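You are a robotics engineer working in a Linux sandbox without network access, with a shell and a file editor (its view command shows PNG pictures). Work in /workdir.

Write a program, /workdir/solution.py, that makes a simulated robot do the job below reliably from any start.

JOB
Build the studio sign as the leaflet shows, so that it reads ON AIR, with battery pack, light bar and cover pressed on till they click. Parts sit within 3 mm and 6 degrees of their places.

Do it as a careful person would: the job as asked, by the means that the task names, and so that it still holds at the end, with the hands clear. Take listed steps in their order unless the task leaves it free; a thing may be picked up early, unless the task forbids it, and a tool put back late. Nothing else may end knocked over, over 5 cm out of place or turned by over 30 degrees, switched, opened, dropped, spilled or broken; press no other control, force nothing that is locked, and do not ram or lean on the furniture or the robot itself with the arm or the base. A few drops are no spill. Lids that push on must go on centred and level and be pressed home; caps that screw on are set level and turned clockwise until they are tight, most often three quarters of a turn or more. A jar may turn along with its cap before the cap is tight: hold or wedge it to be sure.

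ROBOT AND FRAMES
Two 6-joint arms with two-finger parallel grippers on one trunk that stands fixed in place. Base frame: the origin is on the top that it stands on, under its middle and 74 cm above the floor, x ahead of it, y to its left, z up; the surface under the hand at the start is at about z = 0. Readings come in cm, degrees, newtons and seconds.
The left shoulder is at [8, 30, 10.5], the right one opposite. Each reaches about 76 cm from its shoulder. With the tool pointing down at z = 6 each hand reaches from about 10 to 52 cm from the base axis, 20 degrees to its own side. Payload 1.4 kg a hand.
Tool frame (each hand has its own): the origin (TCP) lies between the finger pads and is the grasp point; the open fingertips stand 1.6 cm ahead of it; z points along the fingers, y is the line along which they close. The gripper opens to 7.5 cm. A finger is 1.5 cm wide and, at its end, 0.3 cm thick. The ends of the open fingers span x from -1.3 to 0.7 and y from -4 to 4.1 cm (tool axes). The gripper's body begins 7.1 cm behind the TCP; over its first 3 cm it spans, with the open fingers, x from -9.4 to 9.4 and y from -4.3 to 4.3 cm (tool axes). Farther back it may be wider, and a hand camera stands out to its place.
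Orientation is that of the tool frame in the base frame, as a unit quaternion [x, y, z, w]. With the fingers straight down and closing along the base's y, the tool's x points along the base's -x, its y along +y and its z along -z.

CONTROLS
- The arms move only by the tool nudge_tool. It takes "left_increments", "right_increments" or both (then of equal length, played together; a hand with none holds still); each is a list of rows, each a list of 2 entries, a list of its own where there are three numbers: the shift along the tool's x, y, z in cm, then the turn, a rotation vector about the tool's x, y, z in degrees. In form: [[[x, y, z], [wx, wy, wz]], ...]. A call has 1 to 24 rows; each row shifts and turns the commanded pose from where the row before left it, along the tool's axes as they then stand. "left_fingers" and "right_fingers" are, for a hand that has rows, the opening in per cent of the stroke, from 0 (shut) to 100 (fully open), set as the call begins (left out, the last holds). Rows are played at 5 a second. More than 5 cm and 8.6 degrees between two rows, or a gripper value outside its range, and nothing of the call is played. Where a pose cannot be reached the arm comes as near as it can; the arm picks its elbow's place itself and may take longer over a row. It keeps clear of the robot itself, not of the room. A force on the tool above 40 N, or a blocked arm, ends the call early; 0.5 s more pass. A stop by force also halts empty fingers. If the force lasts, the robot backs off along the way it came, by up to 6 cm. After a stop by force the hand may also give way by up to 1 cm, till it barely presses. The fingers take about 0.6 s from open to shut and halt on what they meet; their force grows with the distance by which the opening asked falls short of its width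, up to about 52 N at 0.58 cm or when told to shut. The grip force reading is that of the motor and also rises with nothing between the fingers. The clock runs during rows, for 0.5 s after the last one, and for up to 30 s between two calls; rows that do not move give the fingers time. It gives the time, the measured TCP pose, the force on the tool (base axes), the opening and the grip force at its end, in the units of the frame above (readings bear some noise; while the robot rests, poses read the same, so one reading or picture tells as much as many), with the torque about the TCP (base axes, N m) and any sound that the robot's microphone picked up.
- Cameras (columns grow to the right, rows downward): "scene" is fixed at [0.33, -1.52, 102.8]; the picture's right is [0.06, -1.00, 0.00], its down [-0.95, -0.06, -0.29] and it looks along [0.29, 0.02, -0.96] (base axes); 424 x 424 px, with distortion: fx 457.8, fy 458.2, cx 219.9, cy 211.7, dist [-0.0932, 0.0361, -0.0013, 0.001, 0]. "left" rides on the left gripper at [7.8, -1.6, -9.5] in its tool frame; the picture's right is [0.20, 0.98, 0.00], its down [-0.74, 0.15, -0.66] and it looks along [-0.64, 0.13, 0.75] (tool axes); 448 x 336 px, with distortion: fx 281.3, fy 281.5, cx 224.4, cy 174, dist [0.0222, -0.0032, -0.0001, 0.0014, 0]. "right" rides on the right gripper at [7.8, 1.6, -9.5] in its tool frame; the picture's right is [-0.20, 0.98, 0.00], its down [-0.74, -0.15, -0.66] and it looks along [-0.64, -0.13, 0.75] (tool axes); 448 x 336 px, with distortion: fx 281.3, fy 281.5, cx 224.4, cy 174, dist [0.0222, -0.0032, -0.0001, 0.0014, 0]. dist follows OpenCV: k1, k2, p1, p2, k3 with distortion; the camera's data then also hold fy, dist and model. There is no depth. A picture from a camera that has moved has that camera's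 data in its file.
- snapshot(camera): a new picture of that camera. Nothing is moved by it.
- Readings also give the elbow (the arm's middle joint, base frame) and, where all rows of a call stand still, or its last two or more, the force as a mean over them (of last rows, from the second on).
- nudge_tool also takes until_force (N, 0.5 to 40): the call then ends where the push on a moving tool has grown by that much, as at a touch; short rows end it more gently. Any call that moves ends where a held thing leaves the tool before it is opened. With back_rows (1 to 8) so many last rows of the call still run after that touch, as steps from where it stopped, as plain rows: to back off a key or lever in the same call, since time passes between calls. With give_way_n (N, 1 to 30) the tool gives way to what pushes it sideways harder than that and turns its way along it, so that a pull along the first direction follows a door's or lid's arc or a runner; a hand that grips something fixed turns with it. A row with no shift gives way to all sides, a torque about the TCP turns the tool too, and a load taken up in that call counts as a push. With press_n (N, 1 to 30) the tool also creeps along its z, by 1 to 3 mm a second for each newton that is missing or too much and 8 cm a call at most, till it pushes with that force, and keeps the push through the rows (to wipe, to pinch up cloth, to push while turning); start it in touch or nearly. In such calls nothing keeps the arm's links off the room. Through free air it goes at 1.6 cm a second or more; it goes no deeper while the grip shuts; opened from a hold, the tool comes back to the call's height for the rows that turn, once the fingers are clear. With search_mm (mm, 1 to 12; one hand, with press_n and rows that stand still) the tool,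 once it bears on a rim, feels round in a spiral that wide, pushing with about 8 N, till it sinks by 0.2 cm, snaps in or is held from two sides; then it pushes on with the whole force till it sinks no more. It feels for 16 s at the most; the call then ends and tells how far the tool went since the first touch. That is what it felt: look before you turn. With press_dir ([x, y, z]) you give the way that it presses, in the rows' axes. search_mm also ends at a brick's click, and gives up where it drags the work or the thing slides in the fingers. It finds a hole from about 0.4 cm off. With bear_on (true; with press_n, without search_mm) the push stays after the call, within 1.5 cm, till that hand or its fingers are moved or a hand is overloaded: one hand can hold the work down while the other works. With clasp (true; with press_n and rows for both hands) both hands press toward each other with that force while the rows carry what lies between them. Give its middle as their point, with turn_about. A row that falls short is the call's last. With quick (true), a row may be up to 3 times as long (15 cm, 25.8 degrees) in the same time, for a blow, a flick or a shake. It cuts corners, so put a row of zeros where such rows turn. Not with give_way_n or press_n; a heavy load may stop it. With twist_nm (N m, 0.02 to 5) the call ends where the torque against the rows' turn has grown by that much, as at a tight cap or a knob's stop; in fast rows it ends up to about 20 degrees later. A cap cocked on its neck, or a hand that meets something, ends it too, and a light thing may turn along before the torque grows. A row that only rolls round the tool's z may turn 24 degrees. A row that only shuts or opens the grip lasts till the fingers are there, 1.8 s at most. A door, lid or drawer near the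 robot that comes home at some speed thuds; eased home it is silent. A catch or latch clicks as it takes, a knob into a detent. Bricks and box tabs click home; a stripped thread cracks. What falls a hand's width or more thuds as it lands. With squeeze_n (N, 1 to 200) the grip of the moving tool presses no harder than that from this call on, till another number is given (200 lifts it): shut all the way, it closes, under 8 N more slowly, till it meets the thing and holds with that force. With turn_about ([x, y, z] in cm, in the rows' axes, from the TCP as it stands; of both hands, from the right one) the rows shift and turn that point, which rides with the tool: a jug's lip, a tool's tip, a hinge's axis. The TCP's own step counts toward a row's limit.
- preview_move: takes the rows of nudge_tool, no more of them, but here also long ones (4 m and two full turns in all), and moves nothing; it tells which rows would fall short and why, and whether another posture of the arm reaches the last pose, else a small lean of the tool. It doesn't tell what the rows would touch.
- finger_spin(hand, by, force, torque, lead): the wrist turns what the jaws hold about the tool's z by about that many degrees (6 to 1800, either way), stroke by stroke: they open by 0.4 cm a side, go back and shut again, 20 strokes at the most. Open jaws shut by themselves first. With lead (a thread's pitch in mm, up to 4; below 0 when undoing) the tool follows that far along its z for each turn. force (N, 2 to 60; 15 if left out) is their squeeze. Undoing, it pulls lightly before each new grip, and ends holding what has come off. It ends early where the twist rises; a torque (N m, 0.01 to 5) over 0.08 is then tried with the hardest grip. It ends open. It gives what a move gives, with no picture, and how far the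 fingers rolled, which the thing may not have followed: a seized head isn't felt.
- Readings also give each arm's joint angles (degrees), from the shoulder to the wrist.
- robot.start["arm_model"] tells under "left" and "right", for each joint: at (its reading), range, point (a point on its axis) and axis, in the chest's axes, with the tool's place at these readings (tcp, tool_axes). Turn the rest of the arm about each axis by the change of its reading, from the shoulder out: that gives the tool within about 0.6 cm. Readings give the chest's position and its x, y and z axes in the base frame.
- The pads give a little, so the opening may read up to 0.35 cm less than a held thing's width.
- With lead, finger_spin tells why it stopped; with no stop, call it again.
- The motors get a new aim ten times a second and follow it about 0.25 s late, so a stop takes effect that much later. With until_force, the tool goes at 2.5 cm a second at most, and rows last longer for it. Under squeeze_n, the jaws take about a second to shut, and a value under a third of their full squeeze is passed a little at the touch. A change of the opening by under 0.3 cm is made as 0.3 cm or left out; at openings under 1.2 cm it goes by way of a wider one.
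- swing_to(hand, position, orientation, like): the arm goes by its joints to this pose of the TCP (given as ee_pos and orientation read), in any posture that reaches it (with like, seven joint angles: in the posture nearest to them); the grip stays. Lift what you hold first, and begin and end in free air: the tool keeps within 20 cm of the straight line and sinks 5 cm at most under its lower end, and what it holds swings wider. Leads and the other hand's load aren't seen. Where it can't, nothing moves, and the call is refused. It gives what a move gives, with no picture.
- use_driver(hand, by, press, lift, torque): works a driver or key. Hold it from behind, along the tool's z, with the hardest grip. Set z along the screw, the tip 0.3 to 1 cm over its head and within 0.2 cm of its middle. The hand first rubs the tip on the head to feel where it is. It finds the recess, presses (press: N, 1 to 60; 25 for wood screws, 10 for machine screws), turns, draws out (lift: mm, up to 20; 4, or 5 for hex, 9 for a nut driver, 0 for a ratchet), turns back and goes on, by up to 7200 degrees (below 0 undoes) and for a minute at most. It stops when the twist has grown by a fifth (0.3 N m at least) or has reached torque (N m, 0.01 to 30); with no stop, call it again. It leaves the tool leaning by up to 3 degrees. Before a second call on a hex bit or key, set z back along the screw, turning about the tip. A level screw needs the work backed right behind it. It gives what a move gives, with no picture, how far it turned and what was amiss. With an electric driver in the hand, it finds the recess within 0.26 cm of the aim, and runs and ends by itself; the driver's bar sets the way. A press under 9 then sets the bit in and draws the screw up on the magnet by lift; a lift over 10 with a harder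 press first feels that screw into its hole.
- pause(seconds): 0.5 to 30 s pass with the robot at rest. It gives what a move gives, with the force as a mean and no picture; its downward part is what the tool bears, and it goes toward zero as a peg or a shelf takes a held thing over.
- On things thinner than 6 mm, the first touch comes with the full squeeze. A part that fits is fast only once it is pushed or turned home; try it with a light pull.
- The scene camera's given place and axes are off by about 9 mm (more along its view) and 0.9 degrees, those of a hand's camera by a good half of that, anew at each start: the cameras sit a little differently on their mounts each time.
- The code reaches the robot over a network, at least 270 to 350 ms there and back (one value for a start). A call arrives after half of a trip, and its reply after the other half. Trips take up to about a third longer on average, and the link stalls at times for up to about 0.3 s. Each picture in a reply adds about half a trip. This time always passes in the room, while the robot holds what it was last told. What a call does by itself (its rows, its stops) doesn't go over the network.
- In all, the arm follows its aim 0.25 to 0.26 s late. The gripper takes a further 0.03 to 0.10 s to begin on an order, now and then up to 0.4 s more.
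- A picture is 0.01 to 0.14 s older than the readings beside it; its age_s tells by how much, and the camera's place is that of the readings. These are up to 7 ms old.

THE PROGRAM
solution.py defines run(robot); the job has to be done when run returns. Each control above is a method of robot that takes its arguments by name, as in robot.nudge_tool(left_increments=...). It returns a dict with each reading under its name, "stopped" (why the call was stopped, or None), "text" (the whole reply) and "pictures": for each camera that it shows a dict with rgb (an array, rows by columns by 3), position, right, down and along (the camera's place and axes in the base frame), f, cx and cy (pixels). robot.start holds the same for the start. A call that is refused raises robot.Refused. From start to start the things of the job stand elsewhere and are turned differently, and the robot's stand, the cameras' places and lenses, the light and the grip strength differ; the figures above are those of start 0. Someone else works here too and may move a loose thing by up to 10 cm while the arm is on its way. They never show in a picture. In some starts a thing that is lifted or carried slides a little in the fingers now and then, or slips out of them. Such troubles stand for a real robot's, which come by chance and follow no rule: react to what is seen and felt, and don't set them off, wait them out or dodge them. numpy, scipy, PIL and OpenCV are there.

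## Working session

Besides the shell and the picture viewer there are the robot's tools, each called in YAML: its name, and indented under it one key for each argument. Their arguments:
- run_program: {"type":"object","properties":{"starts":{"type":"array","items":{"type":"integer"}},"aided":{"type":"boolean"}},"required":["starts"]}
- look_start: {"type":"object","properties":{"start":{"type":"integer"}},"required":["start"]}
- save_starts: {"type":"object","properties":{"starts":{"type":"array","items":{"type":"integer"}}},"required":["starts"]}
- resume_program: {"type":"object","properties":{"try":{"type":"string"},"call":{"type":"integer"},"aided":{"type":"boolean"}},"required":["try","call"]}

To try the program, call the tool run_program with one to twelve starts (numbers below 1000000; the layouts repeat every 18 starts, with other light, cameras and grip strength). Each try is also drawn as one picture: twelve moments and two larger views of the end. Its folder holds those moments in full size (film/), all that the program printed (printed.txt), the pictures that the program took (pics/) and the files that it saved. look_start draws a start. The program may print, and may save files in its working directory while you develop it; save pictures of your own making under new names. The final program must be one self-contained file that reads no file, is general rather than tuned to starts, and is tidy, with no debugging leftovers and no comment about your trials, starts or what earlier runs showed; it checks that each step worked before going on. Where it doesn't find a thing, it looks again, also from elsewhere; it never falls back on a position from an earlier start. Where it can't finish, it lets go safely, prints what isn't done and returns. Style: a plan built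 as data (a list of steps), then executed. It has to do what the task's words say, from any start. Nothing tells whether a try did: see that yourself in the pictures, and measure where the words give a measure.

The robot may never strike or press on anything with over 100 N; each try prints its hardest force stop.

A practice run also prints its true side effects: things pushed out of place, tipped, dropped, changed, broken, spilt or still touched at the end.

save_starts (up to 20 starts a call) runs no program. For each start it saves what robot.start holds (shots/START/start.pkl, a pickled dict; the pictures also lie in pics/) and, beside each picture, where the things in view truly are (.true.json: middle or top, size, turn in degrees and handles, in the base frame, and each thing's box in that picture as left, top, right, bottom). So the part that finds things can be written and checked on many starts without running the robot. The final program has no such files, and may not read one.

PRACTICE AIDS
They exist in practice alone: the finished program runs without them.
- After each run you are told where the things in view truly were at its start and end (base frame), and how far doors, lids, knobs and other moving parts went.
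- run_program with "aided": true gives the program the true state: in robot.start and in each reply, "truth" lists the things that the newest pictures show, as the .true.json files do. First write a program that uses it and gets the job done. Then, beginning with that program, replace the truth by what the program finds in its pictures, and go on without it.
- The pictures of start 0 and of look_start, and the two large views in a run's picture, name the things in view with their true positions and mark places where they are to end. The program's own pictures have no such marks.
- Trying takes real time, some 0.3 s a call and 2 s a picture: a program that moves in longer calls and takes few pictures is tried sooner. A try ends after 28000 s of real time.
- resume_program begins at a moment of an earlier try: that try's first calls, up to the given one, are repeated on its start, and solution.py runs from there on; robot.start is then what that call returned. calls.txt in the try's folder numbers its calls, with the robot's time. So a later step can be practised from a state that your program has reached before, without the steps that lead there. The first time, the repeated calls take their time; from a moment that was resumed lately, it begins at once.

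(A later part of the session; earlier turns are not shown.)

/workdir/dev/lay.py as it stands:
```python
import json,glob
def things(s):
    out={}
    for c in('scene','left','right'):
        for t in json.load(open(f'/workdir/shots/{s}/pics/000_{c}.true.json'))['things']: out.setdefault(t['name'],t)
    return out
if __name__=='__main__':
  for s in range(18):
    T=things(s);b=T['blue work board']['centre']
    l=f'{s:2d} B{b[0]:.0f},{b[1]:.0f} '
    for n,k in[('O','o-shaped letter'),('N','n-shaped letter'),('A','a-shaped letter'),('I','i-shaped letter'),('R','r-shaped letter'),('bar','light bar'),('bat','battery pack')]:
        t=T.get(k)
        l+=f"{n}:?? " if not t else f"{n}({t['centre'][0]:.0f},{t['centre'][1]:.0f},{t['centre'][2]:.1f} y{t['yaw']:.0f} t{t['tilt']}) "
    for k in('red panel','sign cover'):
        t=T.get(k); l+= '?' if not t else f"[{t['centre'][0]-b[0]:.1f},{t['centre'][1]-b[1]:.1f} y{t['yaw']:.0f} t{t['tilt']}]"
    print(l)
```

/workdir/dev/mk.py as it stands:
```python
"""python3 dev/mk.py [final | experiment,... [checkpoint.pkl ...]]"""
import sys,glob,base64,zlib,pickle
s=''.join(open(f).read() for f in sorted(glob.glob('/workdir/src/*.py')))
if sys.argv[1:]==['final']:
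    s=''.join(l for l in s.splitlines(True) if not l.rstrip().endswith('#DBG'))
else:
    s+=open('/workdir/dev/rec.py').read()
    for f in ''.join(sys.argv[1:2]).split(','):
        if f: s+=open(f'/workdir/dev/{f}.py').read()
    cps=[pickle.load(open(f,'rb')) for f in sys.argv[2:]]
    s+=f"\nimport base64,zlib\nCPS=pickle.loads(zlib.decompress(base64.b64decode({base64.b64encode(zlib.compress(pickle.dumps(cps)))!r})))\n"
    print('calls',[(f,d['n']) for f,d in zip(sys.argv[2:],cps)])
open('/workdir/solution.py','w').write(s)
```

```bash
cd /workdir; sed -n 84,111p runs/049_start330/log.txt; echo; sed -n 95,114p runs/049_start331/log.txt; sed -n 136,146p runs/049_start331/calls.txt; grep -E "^\[(13[5-9]|14[0-5])," runs/049_start331/moves.txt | cut -c1-400; grep -h -B1 -A3 "heard: snap" runs/04[89]*/log.txt | cut -c1-120 | head -120
```

```text
v074   glow 1.0
v074      hover [-0.38 -0.04  0.64 -0.33 -0.09  2.12]
v074      touch [-0.38 -0.03  0.01 -0.32 -0.11  1.49]
v074      rub 0 [-0.42  0.02 -0.52 -0.36 -0.08  1.03] w 0.40 F 3.0 [0. 0. 0. 0. 0. 0.]
v074      rub 0 [-0.47  0.16 -0.86 -0.37  0.05  1.17] w 0.44 F 3.6 [0.03 0.04 0.   0.03 0.   0.  ]
v074      hover [-0.21  0.11 -0.86 -0.14  0.23  0.81]
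v074      touch [ 0.18  0.05 -0.91  0.19  0.07 -0.27]
v074      rub 1 [ 0.23  0.07 -0.9   0.24  0.1  -0.3 ] w 0.40 F 2.0 [0. 0. 0. 0. 0. 0.]
v074      rub 1 [ 0.25 -0.05 -0.82  0.26  0.24 -0.55] w 0.49 F 2.0 [0.   0.   0.   0.   0.09 0.  ]
v074      rub 1 [ 0.29  0.08 -0.68  0.29  0.01 -0.88] w 0.56 F 2.0 [0.   0.   0.   0.   0.01 0.  ]
v074   entered True 507.8 truth[0.02 0.   0.2 ] y-90 t1
v074    press 15 False [-6.79  0.27  2.32] [0.1, 0.3, 16.5]
v074    press 21 False [-6.87  0.3   2.16] [0.4, -2.6, 21.2]
v074    press 26 False [-7.1   0.24  1.88] [-1.2, -1.9, 25.7]
v075   ends -0.00 0.00 slid -0.01
v075   ends -0.00 0.00 slid -0.01
v075   ends -0.00 0.00 slid -0.01
v075   hold 0.74 fit 0.77 [-0.02  0.04 -0.02 -0.33 -0.48  0.07] truth[-0.01 -0.13 -0.1 ] y-90 t0
v075   glow 1.0
v075    height 0.16 apart 0.21 truth[ 0.02  0.   -0.  ] y-90 t0
v075     ! 214  ['heard: snap']
v076   confirm right 0.82 | bar up[0.01 0.01 1.  ] m17.0 e0.88 c1.00 s1.00 [-0.   -0.03  0.15 -0.59 -0.33  0.15] apart 0.26 truth[ 0.02  0.   -0.  ] y-90 t0
v077   poke right [ 0.  0. -1.] truth[ 0.02  0.   -0.  ] y-90 t0
v077    press 20 False [-6.89 -0.02  4.43] [1.4, -1.3, 23.4]
v077    press 27 False [-7.04 -0.06  4.13] [1.3, -0.2, 28.9]
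v077    press 33 False [-7.06 -0.05  4.09] [0.4, 0.9, 36.3]
v077 fit light bar: the light bar did not click
v077 == fit light bar call 230 t 552.6 cpu 84

v037      rub 1 [ 0.21 -0.14 -0.96  0.22 -0.09 -0.35] w 0.40 F 2.2 [0. 0. 0. 0. 0. 0.]
v037      rub 1 [ 0.21 -0.19 -0.94  0.22  0.03 -0.56] w 0.46 F 2.2 [0.   0.   0.   0.   0.06 0.  ]
v037   entered True 325.7 truth[0.02 0.   0.1 ] y90 t0
v037    press 15 False [-6.83 -0.18  2.14] [3.4, -5.1, 16.8]
v037    press 21 False [-6.84 -0.16  1.92] [-0.6, -1.5, 20.9]
v037    press 26 False [-6.93 -0.03  1.67] [0.7, 0.4, 25.9]
v038   ends -0.00 0.00 slid 0.01
v038   ends -0.00 0.00 slid 0.02
v038   ends -0.00 0.00 slid 0.02
v038   hold 0.85 fit 0.88 [ 0.01 -0.05  0.01  0.43 -0.58 -0.39] truth[ 0.03  0.04 -0.01] y90 t0
v038   glow 1.0
v038    height 0.13 apart 0.16 truth[ 0.02  0.   -0.  ] y90 t0
v038     ! 144  ['heard: snap']
v039   confirm left 0.84 | bar up[-0.  0.  1.] m17.8 e0.93 c1.00 s1.00 [-0.   -0.01  0.02  0.09 -0.09 -0.26] apart 0.06 truth[ 0.02  0.   -0.  ] y90 t0
v040   poke right [ 0.  0. -1.] truth[ 0.02  0.   -0.  ] y90 t0
v040    press 20 False [-6.83  0.08  4.42] [1.1, -0.3, 23.8]
v040    press 27 False [-7.   -0.08  3.98] [0.8, 0.0, 28.9]
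v040    press 33 False [-7.05 -0.08  3.92] [2.2, 2.5, 36.4]
v040 fit light bar: the light bar did not click
v040 == fit light bar call 162 t 377.5 cpu 53
136 322.8 s nudge_tool
137 324.0 s nudge_tool
138 325.7 s nudge_tool
139 327.3 s nudge_tool
140 329.0 s nudge_tool
141 330.6 s nudge_tool
142 331.9 s nudge_tool
143 332.2 s snapshot
144 334.2 s nudge_tool
145 337.9 s nudge_tool
146 342.7 s nudge_tool
[135, 'left', 1, 0, [60.427, 48.69, 49.163, 72.199, 79.914, -24.547], [60.513, 48.935, 48.973, 71.959, 79.979, -24.351], [60.502, 49.003, 48.56, 72.199, 79.831, -24.433], [1.0, 1.0, -1.0, -1.0, -1.0, 1.0], [1.0, 1.0, -1.0, -1.0, -1.0, 1.0], [0.629, 1.819, -1.233, -1.056, -0.838, 0.938], [0.71, 1.95, -0.506, -1.992, -1.095, 0.813], [-0.2, 5.1, 1.1], [-0.05, 0.01, -0.05]]
[136, 'left', 3, 0, [60.502, 49.003, 48.56, 72.199, 79.831, -24.433], [60.056, 45.518, 55.764, 66.613, 78.814, -24.592], [60.202, 45.407, 56.386, 66.009, 79.239, -24.533], [1.0, 1.0, -1.0, -1.0, -1.0, 1.0], [-1.0, -1.0, 1.0, -1.0, -1.0, -1.0], [0.71, 1.95, -0.506, -1.992, -1.095, 0.813], [-0.516, -1.063, 0.559, -1.148, -1.667, -0.788], [5.6, -9.1, 3.6], [0.05, -0.02, 0.03]]
[137, 'left', 1, 0, [60.202, 45.407, 56.386, 66.009, 79.239, -24.533], [60.009, 45.575, 55.724, 66.643, 78.833, -24.662], [60.093, 45.407, 56.473, 65.791, 78.822, -24.74], [-1.0, -1.0, 1.0, -1.0, -1.0, -1.0], [-1.0, 1.0, -1.0, -1.0, -1.0, -1.0], [-0.516, -1.063, 0.559, -1.148, -1.667, -0.788], [-0.454, 2.686, -1.455, -2.3, -2.043, -0.673], [-7.4, 11.4, -0.5], [-0.01, -0.24, 0.08]]
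[138, 'left', 3, 0, [60.093, 45.407, 56.473, 65.791, 78.822, -24.74], [59.56, 44.731, 57.52, 65.119, 77.852, -26.833], [59.8, 44.899, 57.531, 64.943, 78.024, -25.335], [-1.0, 1.0, -1.0, -1.0, -1.0, -1.0], [-1.0, -1.0, 1.0, -1.0, -1.0, -1.0], [-0.454, 2.686, -1.455, -2.3, -2.043, -0.673], [-0.611, -0.8, 1.384, -2.977, -2.226, -2.249], [3.5, -5.9, 4.2], [0.14, -0.31, 0.32]]
[145, 'left', 13, 0, [59.8, 42.524, 62.065, 60.897, 78.167, -25.335], [58.716, 39.406, 53.315, 72.912, 77.9, -26.396], [58.976, 39.997, 52.243, 73.633, 77.95, -26.252], [0.0, 0.0, 0.0, 0.0, 0.0, 0.0], [-1.0, -1.0, -1.0, 1.0, -1.0, -1.0], [0.0, 0.795, -0.0, 0.484, -0.144, -0.0], [-0.535, -1.51, -1.05, 0.81, -0.9, -0.73], [-0.2, -1.2, -2.8], [-0.03, -0.1, 0.08]]
v024   entered True 235.6 truth[0.03 0.   0.5 ] y-90 t1
v024     ! 84  ['heard: snap']
v024    press 15 True [-3.39 -0.06  2.  ] [-1.2, 0.3, 16.9]
v024 == fit light bar call 87 t 242.5 cpu 64
v025  pick left hand over 16.0 2.2 [0.5  0.87 0.  ] 50.8
--
v032    press 15 False [-6.66  0.14  2.29] [0.4, 0.1, 17.4]
v032     ! 138  ['heard: snap']
v032    press 21 True [-6.76  0.1   2.1 ] [0.9, -1.7, 23.5]
v032 == fit letter O call 141 t 353.4 cpu 70
v033  pick right seat 3.9 1.15 [-0.26  0.   -0.97] 353.4
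--
v095    press 21 False [-8.35  0.16 10.92] [2.6, 0.0, 21.9]
v095     ! 381  ['heard: snap']
v095    press 26 True [-8.5   0.09 10.63] [2.2, 1.1, 26.1]
v095 == park left arm call 384 t 869.6 cpu 110
v095 == park right arm call 386 t 877.4 cpu 110
--
v080   entered True 588.3 truth[0.03 0.   0.5 ] y-89 t0
v080     ! 195  ['heard: snap']
v080    press 15 True [-3.4   0.04  2.09] [0.4, -0.4, 15.6]
v080 == fit light bar call 198 t 595.0 cpu 139
v081  pick right hand over 17.0 2.2 [0. 1. 0.] 595.0
--
v092   poke right [ 0.  0. -1.] truth[0.02 0.   0.1 ] y-90 t0
v092     ! 273  ['heard: snap']
v092    press 20 True [-6.8   0.12  4.47] [0.5, -0.4, 23.0]
v092 == fit letter O call 275 t 760.6 cpu 149
v093  pick right seat 5.4 1.15 [ 0.26  0.   -0.97] 760.6
--
v158    press 15 False [-8.28  0.03 10.91] [0.6, 0.4, 15.4]
v158     ! 550  ['heard: snap']
v158    press 21 True [-8.33  0.05 10.76] [1.9, 2.4, 23.3]
v158 == park left arm call 553 t 1336.2 cpu 194
v158 == park right arm call 555 t 1344.3 cpu 194
--
v023   entered True 236.5 truth[0.03 0.   0.4 ] y90 t0
v023     ! 79  ['heard: snap']
v023    press 15 True [-3.45 -0.04  2.04] [0.6, 0.5, 16.1]
v023 == fit light bar call 82 t 243.3 cpu 64
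v024  pick left hand over 13.1 2.2 [0. 1. 0.] 219.2
--
v035    press 20 False [-6.84  0.03  4.51] [1.0, 0.2, 22.5]
v035     ! 144  ['heard: snap']
v035    press 27 True [-7.04 -0.14  4.  ] [-0.2, 0.1, 29.0]
v035 == fit letter O call 146 t 376.5 cpu 71
v036  pick left seat 3.3 1.15 [ 0.  0. -1.] 308.9
--
v104    press 21 False [-8.55 -0.05 10.78] [0.1, 1.0, 21.5]
v104     ! 432  ['heard: snap']
v104    press 26 True [-8.69 -0.16 10.48] [2.0, -0.1, 24.0]
v104 == park left arm call 435 t 990.1 cpu 117
v104 == park right arm call 437 t 996.9 cpu 117
--
v022   entered True 204.2 truth[0.03 0.   0.4 ] y-90 t0
v022     ! 77  ['heard: snap']
v022    press 15 True [-3.56  0.07  2.04] [0.7, 0.0, 17.1]
v022 == fit light bar call 80 t 211.1 cpu 54
v023  pick right hand over 16.3 2.2 [ 0. -1.  0.] 211.1
--
v029    press 15 False [-7.08  0.27  1.97] [-0.8, -0.3, 13.0]
v029     ! 120  ['heard: snap']
v029    press 21 True [-7.21  0.45  1.46] [0.4, -1.0, 19.4]
v029 == fit letter O call 123 t 299.2 cpu 60
v030  pick right set down 10.3 1.15 [-0.26  0.   -0.97] 263.9
--
v094    press 15 False [-8.52  0.18 10.93] [-0.5, -3.1, 12.1]
v094     ! 368  ['heard: snap']
v094    press 21 True [-8.53  0.17 10.68] [-2.7, -0.6, 18.7]
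v094 == park left arm call 371 t 819.5 cpu 102
v094 == park right arm call 373 t 829.4 cpu 103
--
v046   entered True 436.1 truth[0.03 0.   0.5 ] y-90 t1
v046     ! 139  ['heard: snap']
v046    press 15 True [-3.36  0.09  2.13] [0.1, 0.4, 15.4]
v046 == fit light bar call 142 t 442.9 cpu 116
v047  pick right hand over 16.5 2.2 [ 0. -1.  0.] 442.9
--
v070    press 20 False [-6.83 -0.09  4.5 ] [0.1, 0.6, 21.7]
v070     ! 266  ['heard: snap']
v070    press 27 True [-7.07 -0.18  4.07] [0.2, 1.5, 27.9]
v070 == fit letter O call 268 t 699.0 cpu 133
v071  pick right set down 10.3 1.15 [-0.26  0.   -0.97] 699.0
--
v243    press 15 False [-8.3   0.01 10.97] [4.2, 2.2, 17.2]
v243     ! 838  ['heard: snap']
v243    press 21 True [-8.33  0.04 10.81] [2.8, 1.4, 23.3]
v243 == park left arm call 841 t 2024.2 cpu 256
v243 == park right arm call 843 t 2035.7 cpu 257
--
v053   entered True 554.1 truth[0.03 0.   0.4 ] y-90 t1
v053     ! 169  ['heard: snap']
v053    press 15 True [-3.41  0.07  2.18] [0.0, -1.7, 17.3]
v053 == fit light bar call 172 t 560.9 cpu 127
v054  pick right hand over 15.1 2.2 [0. 1. 0.] 560.9
--
v068    press 15 False [-6.96  0.41  2.02] [-2.1, 3.3, 15.9]
v068     ! 255  ['heard: snap']
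v068    press 21 True [-7.2   0.61  1.43] [-2.4, 2.5, 21.1]
v068 == fit letter O call 258 t 736.7 cpu 139
v069  pick right hand over 15.8 3.3 [ 0.   -0.97 -0.26] 648.2
--
v140    press 15 False [-8.34  0.15 10.81] [-0.2, 1.2, 14.3]
v140     ! 564  ['heard: snap']
v140    press 21 True [-8.37  0.12 10.67] [-1.2, 0.0, 20.5]
v140 == park left arm call 567 t 1391.3 cpu 202
v140 == park right arm call 569 t 1401.0 cpu 202
--
v044   entered True 376.0 truth[0.03 0.   0.4 ] y-90 t0
v044     ! 130  ['heard: snap']
v044    press 15 True [-3.51 -0.08  2.11] [0.0, -0.1, 17.0]
v044 == fit light bar call 133 t 382.6 cpu 97
v045  pick right hand over 12.9 2.2 [-0.5  -0.87  0.  ] 382.6
--
v061   poke right [ 0.  0. -1.] truth[0.02 0.   0.1 ] y-90 t0
v061     ! 213  ['heard: snap']
v061    press 20 True [-6.85 -0.05  4.43] [1.1, 1.6, 22.6]
v061 == fit letter O call 215 t 554.8 cpu 109
v062  pick left seat 3.9 1.15 [ 0.  0. -1.] 534.9
--
```

```bash
cd /workdir; cat runs/*/log.txt | grep -o "heard: [^']*" | sort | uniq -c; grep -n "clicked" src/*.py dev/*.py | cut -c1-170; cat dev/mock.py
```

```text
    222 heard: snap
      1 heard: thud
src/g_arm.py:94:        self.clicked = False
src/g_arm.py:152:        self.clicked = self.clicked or any(sound in str(self.reply.get("heard")) for sound in ("snap", "click"))
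src/m_seat.py:150:            if not arm.clicked:
src/m_seat.py:152:                print('   press', force, arm.clicked, apply(arm.pose(), point), arm.reply[arm.side + '_force'])  #DBG
src/m_seat.py:158:        """Presses the held part down; tells whether it clicked or is seen to stand at the bottom of its opening."""
src/m_seat.py:169:        if not (arm.clicked or part.tall):
src/m_seat.py:172:        return arm.clicked or (self.height(arm, seat) < 0.55 + 0.2 * part.tall
src/m_seat.py:178:            entered = self.enter(arm, seat, watcher) or arm.clicked
src/m_seat.py:185:            return arm.clicked
src/m_seat.py:191:        arm.clicked = False
src/m_seat.py:205:                part.seated = part.clicks and arm.clicked
src/m_seat.py:226:        arm.clicked = False
src/m_seat.py:230:        part.seated, part.doubt = arm.clicked, None
dev/e10.py:23:            arm.clicked=False
dev/e10.py:26:            h.let_go(arm);part.pose=seat;f.eyes.look(arm);print('  result',arm.clicked,truth_off(robot,part,seat));break
dev/e12.py:13:    arm.clicked=False
dev/e12.py:16:    h.let_go(arm);part.pose=seat;f.eyes.look(arm);print('  result',arm.clicked,truth_off(robot,part,seat))
"""kinematic stand-in: python3 dev/mock.py starts...  (build first with dev/mk.py)"""
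import sys,os,time,pickle,traceback;sys.path.insert(0,'/workdir/dev')
from lay import things
os.makedirs('/tmp/mock%d'%os.getpid(),exist_ok=True);os.chdir('/tmp/mock%d'%os.getpid())
exec(''.join(open('/workdir/src/'+f).read() for f in sorted(os.listdir('/workdir/src')))+open('/workdir/dev/rec.py').read());CPS=[]
VERB=os.environ.get('V');LINE=[]
def print(*a,**k):
    if VERB: _print(*a,**k)
    elif a[0] in(' pick',' move'): LINE.append(f"{a[1][0]}{a[2][:3]}{a[3]:.0f}" if a[0]==' pick' or a[2]!='seat' else f"s{a[3]:.0f}")
    elif a[0]=='==' and a[1]=='fit': LINE.append('\033[0m|'[4:]+a[2].split()[-1][:3])
    elif len(a)==1 and not str(a[0]).startswith(' '): LINE.append('\n   !'+str(a[0])[-600:]+'\n')
keep=lambda *a,**k:None;checkpoint=keep
Arm.band=lambda s:np.zeros(6);BACKLASH=np.zeros(6)
def truth_poses(part,t,b):
    ce=np.array(t['centre'])-b
    if t['tilt']<45: Rs=[rot(Z,t['yaw']+k) for k in(0,180)]
    else: Rs=[rot(Z,t['yaw']+k)@rot(X,90+s*(t['tilt']-90))@rot(Z,m) for k in(0,180) for m in(0,180) for s in ((1,-1) if t['tilt']>92 else (1,))]
    return [pose(R,ce)@shift(-part.middle) for R in Rs]
class Mock:
    class Refused(Exception): pass
    def __init__(s,n):
        s.start=pickle.load(open(f'/workdir/shots/{n}/start.pkl','rb'));s.truth=list(things(n).values());s.start['truth']=s.truth
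        s.T={h:forward(h,np.delete(s.start[h+'_joint angles'],2))[0] for h in SIDE};s.open={h:7.5 for h in SIDE};s.t=0;s.pics=0;s.calls=0;s.width=0
    def reply(s):
        r=dict(t=round(s.t),stopped=None,text='',heard='snap')
        for h,T in s.T.items():
            q=inverse(h,T);assert leeway(q)>-4,(h,q)
            r.update({h+'_joint angles':np.insert(q,2,0),h+'_ee_pos':T[:3,3],h+'_orientation':Rotation.from_matrix(T[:3,:3]).as_quat(),h+'_opening':s.open[h],h+'_force':[0,0,0],h+'_wrist_torque':[0,0,0],h+'_finger_force':0})
        return r
    def nudge_tool(s,**k):
        s.calls+=1
        for h in SIDE:
            rows=k.get(h+'_increments',[]);assert len(rows)<=24;s.t+=.2*len(rows)+.45
            for a,b in rows: assert np.linalg.norm(a)<=5 and np.linalg.norm(b)<=8.6;s.T[h]=s.T[h]@pose(from_rotvec(b),a)
            if h+'_fingers' in k: s.open[h]=k[h+'_fingers']*.075 or s.width
        return s.reply()
    def snapshot(s,camera): s.pics+=1;s.t+=.3;return dict()
class V0: fit=1
def look(self,arm):
    self.robot.snapshot(camera=arm.side);c=self.world.calibration;c.learn(arm.side,arm.q,arm.pose()[:3,3],np.eye(6)*100,np.zeros(6));return V0()
Eyes.look=look;Eyes.calibrate_mount=lambda s,a:1;Eyes.fit_part=lambda s,p,T,v,c:(T,1)
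Eyes.scene=lambda s:V0();glow=lambda *a:0
def B(): return np.array(TRUTH['blue work board']['centre'])*(1,1,0)
def find_site(s): s.world.calibration.stand=shift(-B())
Eyes.find_site=find_site
def find_leaflet(s,v):
    y=TRUTH['studio sign leaflet']['centre'][1]-B()[1] if 'studio sign leaflet' in TRUTH else 0
    s.world.surroundings=NEIGHBOURS+[box((-0.3,y-21.4,0),(15,y+21.4,30),LEAFLET)]
    for part in s.world.parts.values():
        if NAMES[part.name] in TRUTH: P=truth_poses(part,TRUTH[NAMES[part.name]],B());part.pose=P[RNG.integers(len(P))]
        else: part.pose=part.seats[0];part.seated=True
Finder.find_leaflet=find_leaflet
_grip=Hands.grip
def grip(s,part,option,sight): M.width=option.grasp.width;return _grip(s,part,option,sight)
Hands.grip=grip
def locate(s,part):
    if part.doubt is None:
        if s.close_view(Guess(part,part.pose),[part]) is None: LINE.append('NOVIEW '+part.name)
        part.doubt=LEVEL;part.credit=1
Finder.locate=Finder.confirm=locate;Finder.study=lambda s,v,p:v;Finder.review=lambda s:None;Finder.sight=lambda s,p,v:p.pose
def confirm(s,part): part.doubt=None;locate(s,part)
Finder.confirm=confirm
Fitter.insert=lambda s,arm,seat,w:arm.slide(seat@inv(arm.hold)) or True
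TRIES["fit"]=3
if os.environ.get("ST"): Eyes.hidden_by=lambda s,a,q:1.0*(q is FOLDED)
if __name__=='__main__':
  for n in sys.argv[1:]:
    n=int(n);RNG=np.random.default_rng(n);M=Mock(n%18);TRUTH.clear();t=time.time();LINE.clear()
    run(M)
    _print('start',n,'t',round(M.t),'calls',M.calls,'pics',M.pics,'cpu',round(time.time()-t),' '.join(LINE).replace('\n   !The sign is built.\n',''),flush=True)
```

```bash
cd /workdir; grep -n -A70 "== fit battery" runs/049_start326/log.txt | cut -c1-220 | head -60; cat dev/sv2.py
```

```text
33:v018 == fit battery pack call 53 t None cpu 36
34-v019  pick right seat 2.7 3.2 [-0.26  0.   -0.97] 143.1
35-v020    sight 0.00 | pack up[-0. -0.  1.] m0.0 e0.00 c0.00 s0.00 [ 0.  0. -0.  0.  0.  0.] truth[-0.06  0.04  0.09] y91 t0
36-v020 fit battery pack: the battery pack is not as it was
37:v020 == fit battery pack call 57 t None cpu 37
38-v022    inspect right 0.99 [ -0.54 -23.14   1.91] | pack up[ 0. -0.  1.] m18.8 e0.96 c0.93 s1.00 | pack up[-0. -0.  1.] m10.9 e0.41 c0.66 s1.00 f0.76
39-v022   found battery pack credit 1.00 truth[-0.03 -0.01  0.02] y91 t0
40-v022  pick right seat 2.7 3.2 [-0.26  0.   -0.97] 156.1
41-v023    sight 0.00 | pack up[ 0. -0.  1.] m0.0 e0.00 c0.00 s0.00 [-0.  0.  0.  0.  0.  0.] truth?[-0.03 -0.01  0.02] y91 t0
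42-v023 fit battery pack: the battery pack is not as it was
43:v023 == fit battery pack call 64 t None cpu 39
44-v025    inspect right 0.99 [ -0.57 -23.09   1.98] | pack up[ 0. -0.  1.] m19.1 e0.95 c0.91 s1.00 | pack up[ 0.01 -0.02  1.  ] m11.4 e0.64 c0.63 s1.00 f0.76
45-v025   found battery pack credit 1.00 truth[-0.04 -0.02  0.03] y91 t0
46-v025  pick right seat 2.7 3.2 [-0.26  0.   -0.97] 169.6
47-v026    sight 0.00 | pack up[ 0. -0.  1.] m0.0 e0.00 c0.00 s0.00 [-0. -0.  0.  0.  0.  0.] truth[-0.04 -0.02  0.03] y91 t0
48-v026 fit battery pack: the battery pack is not as it was
49:v026 == fit battery pack call 71 t None cpu 40
50-v028    inspect right 1.00 [ -0.56 -23.08   1.97] | pack up[ 0. -0.  1.] m16.2 e0.75 c0.79 s1.00 | pack up[-0.01 -0.    1.  ] m9.4 e0.47 c0.53 s1.00 f0.88
51-v028   found battery pack credit 1.00 truth[0.27 0.09 0.21] y91 t0
52-v028  pick right seat 2.7 3.2 [-0.26  0.   -0.97] 182.4
53-v029    sight 0.00 | pack up[ 0. -0.  1.] m0.0 e0.00 c0.00 s0.00 [0. 0. 0. 0. 0. 0.] truth[0.27 0.09 0.1 ] y91 t0
54-v029 fit battery pack: the battery pack is not as it was
55:v029 == fit battery pack call 78 t None cpu 42
56-v031    inspect right 0.99 [ -0.87 -23.19   1.9 ] | pack up[ 0. -0.  1.] m16.7 e0.78 c0.79 s1.00 | pack up[-0.01 -0.01  1.  ] m10.5 e0.55 c0.55 s1.00 f0.89
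57-v031   found battery pack credit 1.00 truth[0.26 0.09 0.23] y91 t0
58-v031  pick right seat 2.7 3.2 [-0.26  0.   -0.97] 193.9
59-v032    sight 0.00 | pack up[ 0. -0.  1.] m0.0 e0.00 c0.00 s0.00 [-0.  0.  0.  0.  0.  0.] truth[0.26 0.09 0.09] y91 t0
60-v032 fit battery pack: the battery pack is not as it was
61:v032 == fit battery pack call 85 t None cpu 43
62-v034    inspect right 0.99 [ -0.86 -23.19   1.91] | pack up[ 0.01 -0.01  1.  ] m18.2 e0.80 c0.86 s1.00 | pack up[-0.07 -0.01  1.  ] m10.6 e0.58 c0.53 s1.00 f0.75
63-v034   found battery pack credit 1.00 truth[-0.12  0.06  0.16] y91 t0
64-v034  pick right seat 2.7 3.2 [-0.26  0.   -0.97] 205.8
65-v035    sight 0.00 | pack up[ 0.01 -0.01  1.  ] m0.0 e0.00 c0.00 s0.00 [0. 0. 0. 0. 0. 0.] truth[-0.12  0.06  0.08] y91 t0
66-v035 fit battery pack: the battery pack is not as it was
67:v035 == fit battery pack call 92 t None cpu 45
68-v037    inspect right 1.00 [ -0.48 -23.16   1.92] | pack up[0. 0. 1.] m17.4 e0.72 c0.91 s1.00 | pack up[0.08 0.04 1.  ] m9.8 e0.57 c0.62 s1.00 f0.89
69-v037   found battery pack credit 1.00 truth[0.16 0.08 0.1 ] y91 t0
70-v037  pick right seat 2.7 3.2 [-0.26  0.   -0.97] 217.6
71-v038    sight 0.00 | pack up[0. 0. 1.] m0.0 e0.00 c0.00 s0.00 [-0.  0. -0.  0.  0.  0.] truth[0.16 0.08 0.1 ] y91 t0
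72-v038 fit battery pack: the battery pack is not as it was
73:v038 == fit battery pack call 99 t None cpu 47
74-v040    inspect right 0.99 [ -0.76 -23.18   1.9 ] | pack up[ 0.01 -0.    1.  ] m17.2 e0.76 c0.83 s1.00 | pack up[-0.   -0.01  1.  ] m10.5 e0.50 c0.58 s1.00 f0.88
75-v040   found battery pack credit 1.00 truth[0.28 0.1  0.24] y91 t0
76-v040  pick right seat 2.7 3.2 [-0.26  0.   -0.97] 228.3
77-v041    sight 0.00 | pack up[ 0.01 -0.    1.  ] m0.0 e0.00 c0.00 s0.00 [ 0.  0. -0.  0.  0.  0.] truth[0.28 0.1  0.09] y91 t0
78-v041 fit battery pack: the battery pack is not as it was
79:v041 == fit battery pack call 106 t None cpu 48
80-v043    inspect right 0.97 [ -0.88 -23.2    1.91] | pack up[ 0. -0.  1.] m18.2 e0.87 c0.84 s1.00 | pack up[-0.  0.  1.] m10.7 e0.46 c0.63 s1.00 f0.77
81-v043   found battery pack credit 1.00 truth[-0.01 -0.05  0.07] y91 t0
82-v043  pick right seat 2.7 3.2 [-0.26  0.   -0.97] 242.2
83-v044    sight 0.00 | pack up[ 0. -0.  1.] m0.0 e0.00 c0.00 s0.00 [ 0.  0. -0.  0.  0.  0.] truth[-0.01 -0.05  0.07] y91 t0
84-v044 fit battery pack: the battery pack is not as it was
85:v044 == fit battery pack call 113 t None cpu 50
86-v046    inspect right 1.00 [ -0.59 -23.05   1.93] | pack up[-0. -0.  1.] m15.5 e0.72 c0.78 s1.00 | pack up[-0.  0.  1.] m6.0 e0.20 c0.55 s1.00 f0.88
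87-v046   found battery pack credit 1.00 truth[0.27 0.12 0.24] y91 t0
88-v046  pick right seat 2.7 3.2 [-0.26  0.   -0.97] 256.6
89-v047    sight 0.00 | pack up[-0. -0.  1.] m0.0 e0.00 c0.00 s0.00 [ 0.  0. -0.  0.  0.  0.] truth?[0.27 0.12 0.1 ] y91 t0
90-v047 fit battery pack: the battery pack is not as it was
91:v047 == fit battery pack call 120 t None cpu 52
92-v049    inspect right 0.99 [ -0.87 -23.22   1.9 ] | pack up[ 0. -0.  1.] m17.7 e0.96 c0.89 s1.00 | pack up[-0. -0.  1.] m10.0 e0.42 c0.60 s1.00 f0.75
exec(open("/workdir/dev/common.py").read())
sc=float(sys.argv[2]);cols=int(sys.argv[3]);ims=[]
for i in sys.argv[4:]:
    d=pickle.load(open(f'/workdir/runs/{sys.argv[1]}/v{int(i):03d}.pkl','rb'));im=cv2.resize(np.ascontiguousarray(d['picture']['rgb']),None,fx=sc,fy=sc,interpolation=cv2.INTER_CUBIC)
    cv2.putText(im,f"{i} {d.get('side','')} c{d.get('call',0)}",(4,18),0,.6,(0,255,255),2);ims.append(im)
mont(ims,cols,'/workdir/v/m.png')
```

```bash
cd /workdir; cat src/f_space.py src/e_hand.py; grep -n -A60 "== fit letter R" runs/049_start327/log.txt | cut -c1-230 | head -64
```

```text
# ---------------------------------------------------------------- free space

def finger_balls():
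    """Balls (x, y from the pad outward, z, radius) that fill one finger."""
    balls = []
    for z in (1.45, 1.0, 0.5, -0.1, -0.8, -1.6, -2.5, -3.6, -4.9):
        inner = np.interp(z, (-6.05, 1.62), (0.36, 0))
        r = (np.interp(z, (-6.2, -4.29, -1.09, 1.67), (2.75, 2.1, 0.75, 0.26)) - inner) / 2
        near, far = 0.58 - r, np.interp(z, (-4.9, -3.6, -2.5, 1.5), (-9.5, -6.1, -4.6, -0.8)) + r
        balls += [(x, inner + r, z, r) for x in np.linspace(far, near, math.ceil((near - far) / (0.35 + r)) + 1)]
    return np.array(balls)


FINGER_BALLS = finger_balls()
BODY_BALLS = np.array([(x, y, -7.9, 1.8) for x in (-7.7, -5.3, -2.9, -0.6) for y in (-2.7, 0, 2.7)]
                      + [(-4.4, 0, z, 3.9) for z in (-11, -14, -17)] + [(x, 0, -12, 1.7) for x in (0.5, 3, 5.5)])


def gripper_balls(mount, opening):
    outward = FINGER_BALLS + (0, opening / 2, 0, 0)
    camera = np.append(mount[:3, 3] - mount[:3, 2], 2.6)
    return np.vstack([outward, outward * (1, -1, 1, 1), BODY_BALLS, camera])


def gripper_boxes(T, mount, opening):
    return [box((-9.9, -5, -9.6), (1.4, 5, -5.8), T), box((-8.2, -3.8, -19), (-0.6, 3.8, -9), T),
            box((-1, -1.7, -13.7), (7.2, 1.7, -10.3), T), box((-2.4, -2.4, -3.6), (2.4, 2.4, 1.2), T @ mount)] + [
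        box((far, -wide, z - 2.6), (0.6, wide, z), T) for z, far, wide in
        ((1.7, -3.2, opening / 2 + 0.75), (-0.9, -5.6, opening / 2 + 1.8), (-3.5, -9.4, opening / 2 + 2.7))]


def link_boxes(chain):
    across = np.cross(Z, chain[2] - chain[0] + 1e-6)
    return [box((-r, -r, -r), (r, r, np.linalg.norm(b - a) + r), pose(tool_axes(b - a, across), a))
            for a, b, r in zip([chain[0] * (1, 1, 0), *chain], chain, (5, 4.5, 5, 4, 3.5))]


def link_balls(chain):
    """Balls along the upper arm, the forearm and the wrist, for chains as forward gives them."""
    shoulder, elbow, pitch, wrist, motor = np.moveaxis(chain, -2, 0)
    centres = [shoulder + s * (elbow - shoulder) for s in (0.25, 0.5, 0.75)]
    centres += [elbow + s * (pitch - elbow) for s in (0, 0.2, 0.4, 0.6, 0.8)] + [pitch, wrist, motor]
    return np.stack(centres, -2), np.array([5, 5, 5, 6, 6, 5.5, 5, 5, 5, 4.5, 4.2])


def shell_balls(shape):
    """Small balls all over a shape's bounding box."""
    r = min(0.45, (shape.high - shape.low).min() / 2)
    axes = [np.linspace(a + r, b - r, math.ceil((b - a - 2 * r) / 1.1) + 1) for a, b in zip(shape.low, shape.high)]
    centres = lattice(*axes)
    return np.column_stack([centres, np.full(len(centres), r)])


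def box(low, high, T=None):
    """An obstacle: its centre's pose and its half sizes."""
    low, high = np.array(low, float), np.array(high, float)
    return (np.eye(4) if T is None else T) @ shift((low + high) / 2), (high - low) / 2


def grown(boxes, by):
    return [(T, half + by) for T, half in boxes]


def clearance(centres, radii, boxes, enough=4.0, table=0.0):
    """For each set of balls (n, k, 3), the least gap to the table and the boxes, up to enough."""
    n, k = centres.shape[:2]
    flat = centres.reshape(-1, 3).astype(np.float32)
    radii = np.tile(radii, n).astype(np.float32)
    bottom = flat[:, 2] - radii
    gaps = np.minimum(bottom - table, enough)
    slack = radii + enough
    for T, half in boxes:
        extent = np.abs(T[:3, :3]) @ half
        near = np.flatnonzero(bottom < T[2, 3] + extent[2] + enough)
        for axis in (1, 0):
            near = near[np.abs(flat[near, axis] - T[axis, 3]) < extent[axis] + slack[near]]
        if len(near):
            beyond = np.abs((flat[near] - T[:3, 3]) @ T[:3, :3]) - half
            distance = np.linalg.norm(np.maximum(beyond, 0), axis=1) + np.minimum(beyond.max(1), 0)
            gaps[near] = np.minimum(gaps[near], distance - radii[near])
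    return gaps.reshape(n, k).min(1)


def ball_gap(a, b):
    """The least gap between two sets of balls (rows of x, y, z, radius)."""
    return (cdist(a[:, :3], b[:, :3]) - a[:, 3:] - b[:, 3]).min()


def carried(T, balls):
    return np.column_stack([apply(T, balls[:, :3]), balls[:, 3]])


def screened(boxes, points, eye):
    """Which of the points the boxes hide from the eye."""
    hidden = np.zeros(len(points), bool)
    for T, half in boxes:
        start = (points - T[:3, 3]) @ T[:3, :3]
        ray = (eye - points) @ T[:3, :3] + 1e-9
        a, b = (-half - start) / ray, (half - start) / ray
        hidden |= np.maximum(np.minimum(a, b).max(1), 0) < np.minimum(np.maximum(a, b).min(1), 1)
    return hidden


JOINT_LEVER = np.array([0.7, 0.7, 0.6, 0.45, 0.35, 0.25])


def joint_line(a, b, step=1.0):
    """Postures from a to b, so close that nothing on the arm moves much more than step between them."""
    n = max(1, math.ceil(np.linalg.norm((b - a) * JOINT_LEVER) / step))
    return a + np.linspace(0, 1, n + 1)[1:, None] * (b - a)


def passable(a, b, is_free):
    line = joint_line(a, b)
    return is_free(line[::-5]).all() and is_free(line).all()


def taut(path, is_free, rounds=80):
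    """A path with its corners cut as far as is free."""
    chance = np.random.default_rng(2)
    for _ in range(rounds):
        lengths = np.append(0, np.cumsum(np.linalg.norm(np.diff(path, axis=0) * JOINT_LEVER, axis=1)))
        cuts = np.sort(chance.uniform(0, lengths[-1], 2))
        i, j = np.searchsorted(lengths, cuts)
        a, b = np.transpose([np.interp(cuts, lengths, joint) for joint in np.transpose(path)])
        if i < j and np.linalg.norm((b - a) * JOINT_LEVER) < cuts[1] - cuts[0] - 1 and passable(a, b, is_free):
            path = path[:i] + [a, b] + path[j:]
    return path


def find_path(start, goal, is_free, rounds=600):
    """Corners of a free path in joint space (two trees grown toward each other), or None."""
    if passable(start, goal, is_free):
        return [start, goal]
    chance = np.random.default_rng(1)
    trees = [([start], [-1]), ([goal], [-1])]

    def grow(tree, aim):
        nodes, parents = tree
        nearest = int(np.linalg.norm((np.array(nodes) - aim) * JOINT_LEVER, axis=1).argmin())
        line = joint_line(nodes[nearest], aim)
        free = is_free(line)
        reached = len(line) if free.all() else int(free.argmin()) - 1
        if reached <= 0:
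            return False
        nodes.append(line[reached - 1])
        parents.append(nearest)
        return free.all()

    def branch(tree):
        nodes, parents = tree
        i, found = len(nodes) - 1, []
        while i >= 0:
            found.append(nodes[i])
            i = parents[i]
        return found

    for k in range(rounds):
        first, second = trees[k % 2], trees[1 - k % 2]
        stray = min(1.0, 0.3 + k / 40) * (chance.normal(size=6) * (20, 15, 20, 20, 20, 30) - (0, 15, 25, 10, 0, 0))
        if k > 30 and k % 3 == 0:
            first, second = sorted(trees, key=lambda tree: len(tree[0]))
            aim = first[0][chance.integers(len(first[0]))] + stray * chance.random()
        else:
            aim = start + chance.random() * (goal - start) + stray * (1 + (k > 200))
        grow(first, np.clip(aim, JOINT_LOW + 3, JOINT_HIGH - 3))
        if grow(second, first[0][-1]):
            path = branch(trees[0])[::-1] + branch(trees[1])[1:]
            short = [path[0]]
            i = 0
            while i < len(path) - 1:
                i = next((j for j in range(len(path) - 1, i + 1, -1) if passable(path[i], path[j], is_free)), i + 1)
                short.append(path[i])
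            return short
    return None


# ---------------------------------------------------------------- the gripper as its own camera sees it

STROKE = 7.5
FINGER = {"tip out": (0.53, 0.26, 1.67), "tip in": (0.48, 0.0, 1.62), "tip far": (-0.78, -0.03, 1.5),
          "knee": (0.54, 0.75, -1.09), "flank": (0.545, 1.62, -3.17), "shoulder": (0.54, 2.1, -4.29),
          "root in": (0.66, 0.35, -6.05), "root far": (-7.49, 0.37, -6.05),
          "heel": (0.54, 2.5, -5.3), "root out": (0.66, 2.65, -6.2)}
FINGER_HULLS = (("tip out", "tip in", "tip far", "knee", "root in", "root far"),
                ("knee", "flank", "shoulder", "heel", "root out", "root in", "root far"))


def nominal_mount(side):
    s = SIDE[side]
    u, _, v = np.linalg.svd([[0.2029 * s, -0.7387, -0.6428], [0.9792, 0.153 * s, 0.1332 * s], [0, -0.6564, 0.7544]])
    return pose(u @ v, (7.79, -1.61 * s, -9.49))


def finger_point(name, sign, opening):
    x, y, z = FINGER[name]
    return np.array([x, sign * (y + opening / 2), z])


def finger_outline(mount, opening):
    """Points and tangents (tool frame) on the silhouette of both fingers."""
    points, tangents = [], []
    for sign in (-1, 1):
        lines = [("tip out", "knee", 7, 1), ("knee", "flank", 7, 1), ("flank", "shoulder", 7, 1),
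                 ("tip out", "tip in", 2, 1)]
        beyond = sign * mount[1, 3] - opening / 2
        if beyond < -0.6:
            lines += [("tip in", "tip far", 3, 1), ("tip far", "root far", 14, 0.62)]
        if beyond > 0.5:
            lines += [("tip in", "root in", 12, 0.82)]
        for a, b, n, share in lines:
            a, b = finger_point(a, sign, opening), finger_point(b, sign, opening)
            points += [a + (b - a) * share * (i + 1) / (n + 1) for i in range(n)]
            tangents += [unit(b - a)] * n
    return np.array(points), np.array(tangents)


def finger_hulls(opening):
    return [[finger_point(name, sign, opening) for name in names] for sign in (-1, 1) for names in FINGER_HULLS]


def gripper_mask(view, mount, opening):
    """The pixels that the camera's own gripper covers."""
    hulls = finger_hulls(opening)
    hulls += [lattice((front, -6), span, (-6.05, -8.5))
              for front, span in ((0.66, (opening / 2 - 3.6, opening / 2 + 2.6)), (-1.2, (-opening / 2 - 2.7, 4)))]
    return cover(view, [apply(view.T @ inv(mount), hull) for hull in hulls], 3)


def fit_mount(side, shots):
    """The camera's true pose in the tool frame, from (view, opening) pairs that show the fingers, and its merit."""
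    mount = nominal_mount(side)
    for view, _ in shots:
        view.T = mount
    samples = [(view, *finger_outline(mount, opening)) for view, opening in shots]
    motion, _, fit = match_edges(lambda _: samples, mount[:3, 3], 0.5 ** 2 * np.eye(6))
    return inv(motion) @ mount, fit.mean()
163:v046 == fit letter R call 235 t None cpu 56
164-v047  pick left hand over 28.7 3.3 [0.   0.97 0.26] 545.0
165-v048    sight 0.65 | R up[ 0.02 -1.   -0.02] m29.7 e0.83 c0.99 s0.99 [ 0.03  0.04 -0.03  0.71 -0.38 -0.55] truth[ 0.05 -0.18  0.1 ] y77 t91
166-v049    sight 0.61 | R up[ 0.02 -1.   -0.02] m30.6 e0.85 c0.99 s1.00 [-0.02 -0.01  0.01  0.01 -0.07 -0.02] truth[ 0.07 -0.17  0.09] y77 t91
167-v049   closed 3.3 0.0 [  0.39  -0.1   -0.85 -20.34   0.81   0.43]
168-v049 fit letter R: the fingers missed the letter R
169:v049 == fit letter R call 247 t 564.5 cpu 56
170-v051    inspect left 0.75 [-18.27  29.27   0.51] | R up[ 0.   -1.   -0.01] m28.5 e0.81 c0.98 s1.00 | R up[ 0.    1.   -0.01] m19.2 e0.51 c0.80 s1.00 f0.89
171-v051   found letter R credit 1.00 truth[ 0.11 -0.04  0.04] y73 t91
172-v051  pick left hand over 30.7 5.8 [0.5  0.87 0.  ] 569.8
173-v052    sight 0.78 | R up[ 0.   -1.   -0.02] m22.9 e0.81 c0.98 s1.00 [ 0.5  -0.03 -0.03 -0.1  -0.26 -0.06] truth[-0.39 -0.01  0.07] y73 t91
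174-v052     ! 257  ["left hand out of reach, approached as far as the arm can: row 1 (row 1: the arm would meet the robot's body; short by 0.9 cm and 2.0 degrees)"]
175-v052 fit letter R: the left arm was stopped: out of reach
176:v052 == fit letter R call 257 t 586.0 cpu 60
177-v054    inspect left 0.74 [-18.21  31.21   0.53] | R up[-0.   -1.   -0.01] m26.0 e0.72 c0.92 s1.00 | R up[-0.01  1.   -0.07] m13.6 e0.42 c0.68 s1.00 f0.95
178-v054   found letter R credit 1.00 truth[0.08 0.01 0.04] y73 t91
179-v054  pick left hand over 30.6 5.8 [0.5  0.87 0.  ] 589.6
180-v055    sight 0.79 | R up[-0.   -1.   -0.01] m22.8 e0.82 c0.99 s1.00 [ 0.46  0.01  0.02 -0.1  -0.29 -0.01] truth[-0.38  0.    0.02] y73 t91
181-v055     ! 263  ["left hand out of reach, approached as far as the arm can: row 4 (row 4: the arm would meet the robot's body; short by 0.6 cm and 0.0 degrees)"]
182-v055 fit letter R: the left arm was stopped: out of reach
183:v055 == fit letter R call 263 t 598.8 cpu 64
184-v057    inspect left 0.64 [-18.22  31.2    0.58] | R up[ 0.   -1.   -0.01] m17.7 e0.64 c0.96 s0.76 | R up[ 0.    1.   -0.01] m10.9 e0.41 c0.77 s0.77 f0.92
185-v058    inspect left 0.74 [-18.67  31.24   0.6 ] | R up[ 0.01 -1.   -0.01] m29.7 e0.85 c0.97 s1.00 | R up[ 0.  1. -0.] m19.2 e0.52 c0.76 s1.00 f0.89
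186-v058   found letter R credit 1.00 truth[ 0.12 -0.02  0.03] y73 t91
187-v058  pick left hand over 31.6 5.8 [0.5  0.87 0.  ] 612.9
188-v059    sight 0.80 | R up[ 0.   -1.   -0.01] m22.9 e0.82 c0.99 s1.00 [ 0.5  -0.02  0.03 -0.12 -0.24 -0.11] truth[-0.38  0.    0.01] y73 t91
189-v059     ! 273  ["left hand out of reach, approached as far as the arm can: row 4 (row 4: the arm would meet the robot's body; short by 0.3 cm and 0.0 degrees)"]
190-v059 fit letter R: the left arm was stopped: out of reach
191:v059 == fit letter R call 273 t 626.4 cpu 70
192-v061    inspect left 0.74 [-18.22  31.2    0.59] | R up[ 0.   -1.   -0.01] m29.8 e0.85 c0.97 s1.00 | R up[ 0.    1.   -0.01] m19.3 e0.50 c0.78 s1.00 f0.90
193-v061   found letter R credit 1.00 truth[ 0.11 -0.01  0.05] y73 t91
194-v061  pick right hand over 30.4 3.3 [0.   0.87 0.5 ] 417.9
195-v062    sight 0.63 | R up[ 0.   -1.   -0.01] m0.3 e0.30 c0.04 s0.02 [-0.   -0.04 -0.02 -0.01  0.03 -0.51] truth[0.11 0.03 0.07] y73 t91
196-v062 fit letter R: the letter R is not as it was
197:v062 == fit letter R call 282 t None cpu 75
198-v064    inspect right 0.78 [-18.71  31.21   0.55] | R up[ 0.   -1.   -0.01] m10.1 e0.62 c0.76 s0.57 | A up[-0.03  1.    0.09] m8.6 e0.60 c0.71 s0.67 f0.72
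199-v065    inspect left 0.74 [-18.76  31.27   0.6 ] | R up[ 0.01 -1.   -0.01] m25.3 e0.68 c0.87 s1.00 | R up[ 0.    1.   -0.01] m14.4 e0.38 c0.66 s1.00 f0.94
200-v065   found letter R credit 1.00 truth[0.06 0.04 0.1 ] y73 t91
201-v065  pick left hand over 31.4 5.8 [0.5  0.87 0.  ] 676.4
202-v066    sight 0.70 | R up[ 0.01 -1.   -0.01] m22.7 e0.80 c0.98 s1.00 [ 0.44  0.06  0.12  0.08 -0.05 -0.45] truth[-0.37 -0.02 -0.03] y73 t91
203-v066   closed 5.8 0.0 [ 0.83  0.49 -0.88 11.26  1.74  0.74]
204-v066 fit letter R: the fingers missed the letter R
205:v066 == fit letter R call 299 t 700.3 cpu 81
206-v068    inspect left 0.73 [-18.23  31.22   0.63] | R up[ 0.01 -1.   -0.02] m15.5 e0.63 c0.50 s1.00 | A up[-0.    1.   -0.01] m14.3 e0.50 c0.63 s1.00 f0.92
207-v069    inspect left 0.71 [-21.31  32.63   0.45] | R up[ 0.01 -1.   -0.02] m22.6 e0.77 c0.84 s0.97 | R up[ 0.  1. -0.] m16.1 e0.58 c0.73 s0.96 f0.77
208-v069   found letter R credit 1.00 truth[ 0.17 -0.03  0.11] y77 t91
209-v069 fit letter R: no way to take the letter R to its place
210:v069 == fit letter R call 306 t None cpu 85
211-v071    inspect left 0.71 [-21.37  32.63   0.51] | R up[ 0.   -1.   -0.01] m23.2 e0.79 c0.79 s0.99 | R up[0.01 1.   0.03] m13.4 e0.46 c0.79 s0.96 f0.78
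212-v071   found letter R credit 1.00 truth[ 0.11 -0.04  0.04] y77 t91
213-v071 fit letter R: no way to take the letter R to its place
214:v071 == fit letter R call 309 t None cpu 88
215-v073    inspect left 0.73 [-21.31  32.64   0.56] | R up[ 0.   -1.   -0.01] m22.9 e0.78 c0.82 s0.99 | R up[ 0.    1.   -0.01] m13.9 e0.44 c0.72 s0.98 f0.78
216-v073   found letter R credit 1.00 truth[ 0.11 -0.02  0.05] y77 t91
217-v073 fit letter R: no way to take the letter R to its place
218:v073 == fit letter R call 312 t None cpu 90
219-v075    inspect left 0.70 [-21.31  32.62   0.55] | R up[ 0.01 -1.   -0.01] m23.1 e0.69 c0.93 s0.98 | R up[-0.    1.   -0.01] m15.1 e0.43 c0.76 s0.97 f0.87
220-v075   found letter R credit 1.00 truth[ 0.12 -0.02  0.09] y77 t91
221-v075 fit letter R: no way to take the letter R to its place
222:v075 == fit letter R call 315 t None cpu 93
223-v077    inspect left 0.69 [-21.32  32.62   0.51] | R up[ 0.01 -1.   -0.01] m22.7 e0.68 c0.92 s0.99 | R up[ 0.    1.   -0.01] m14.5 e0.45 c0.78 s0.97 f0.88
224-v077   found letter R credit 1.00 truth[ 0.13 -0.03  0.07] y77 t91
225-v077 fit letter R: no way to take the letter R to its place
226:v077 == fit letter R call 318 t None cpu 95
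```

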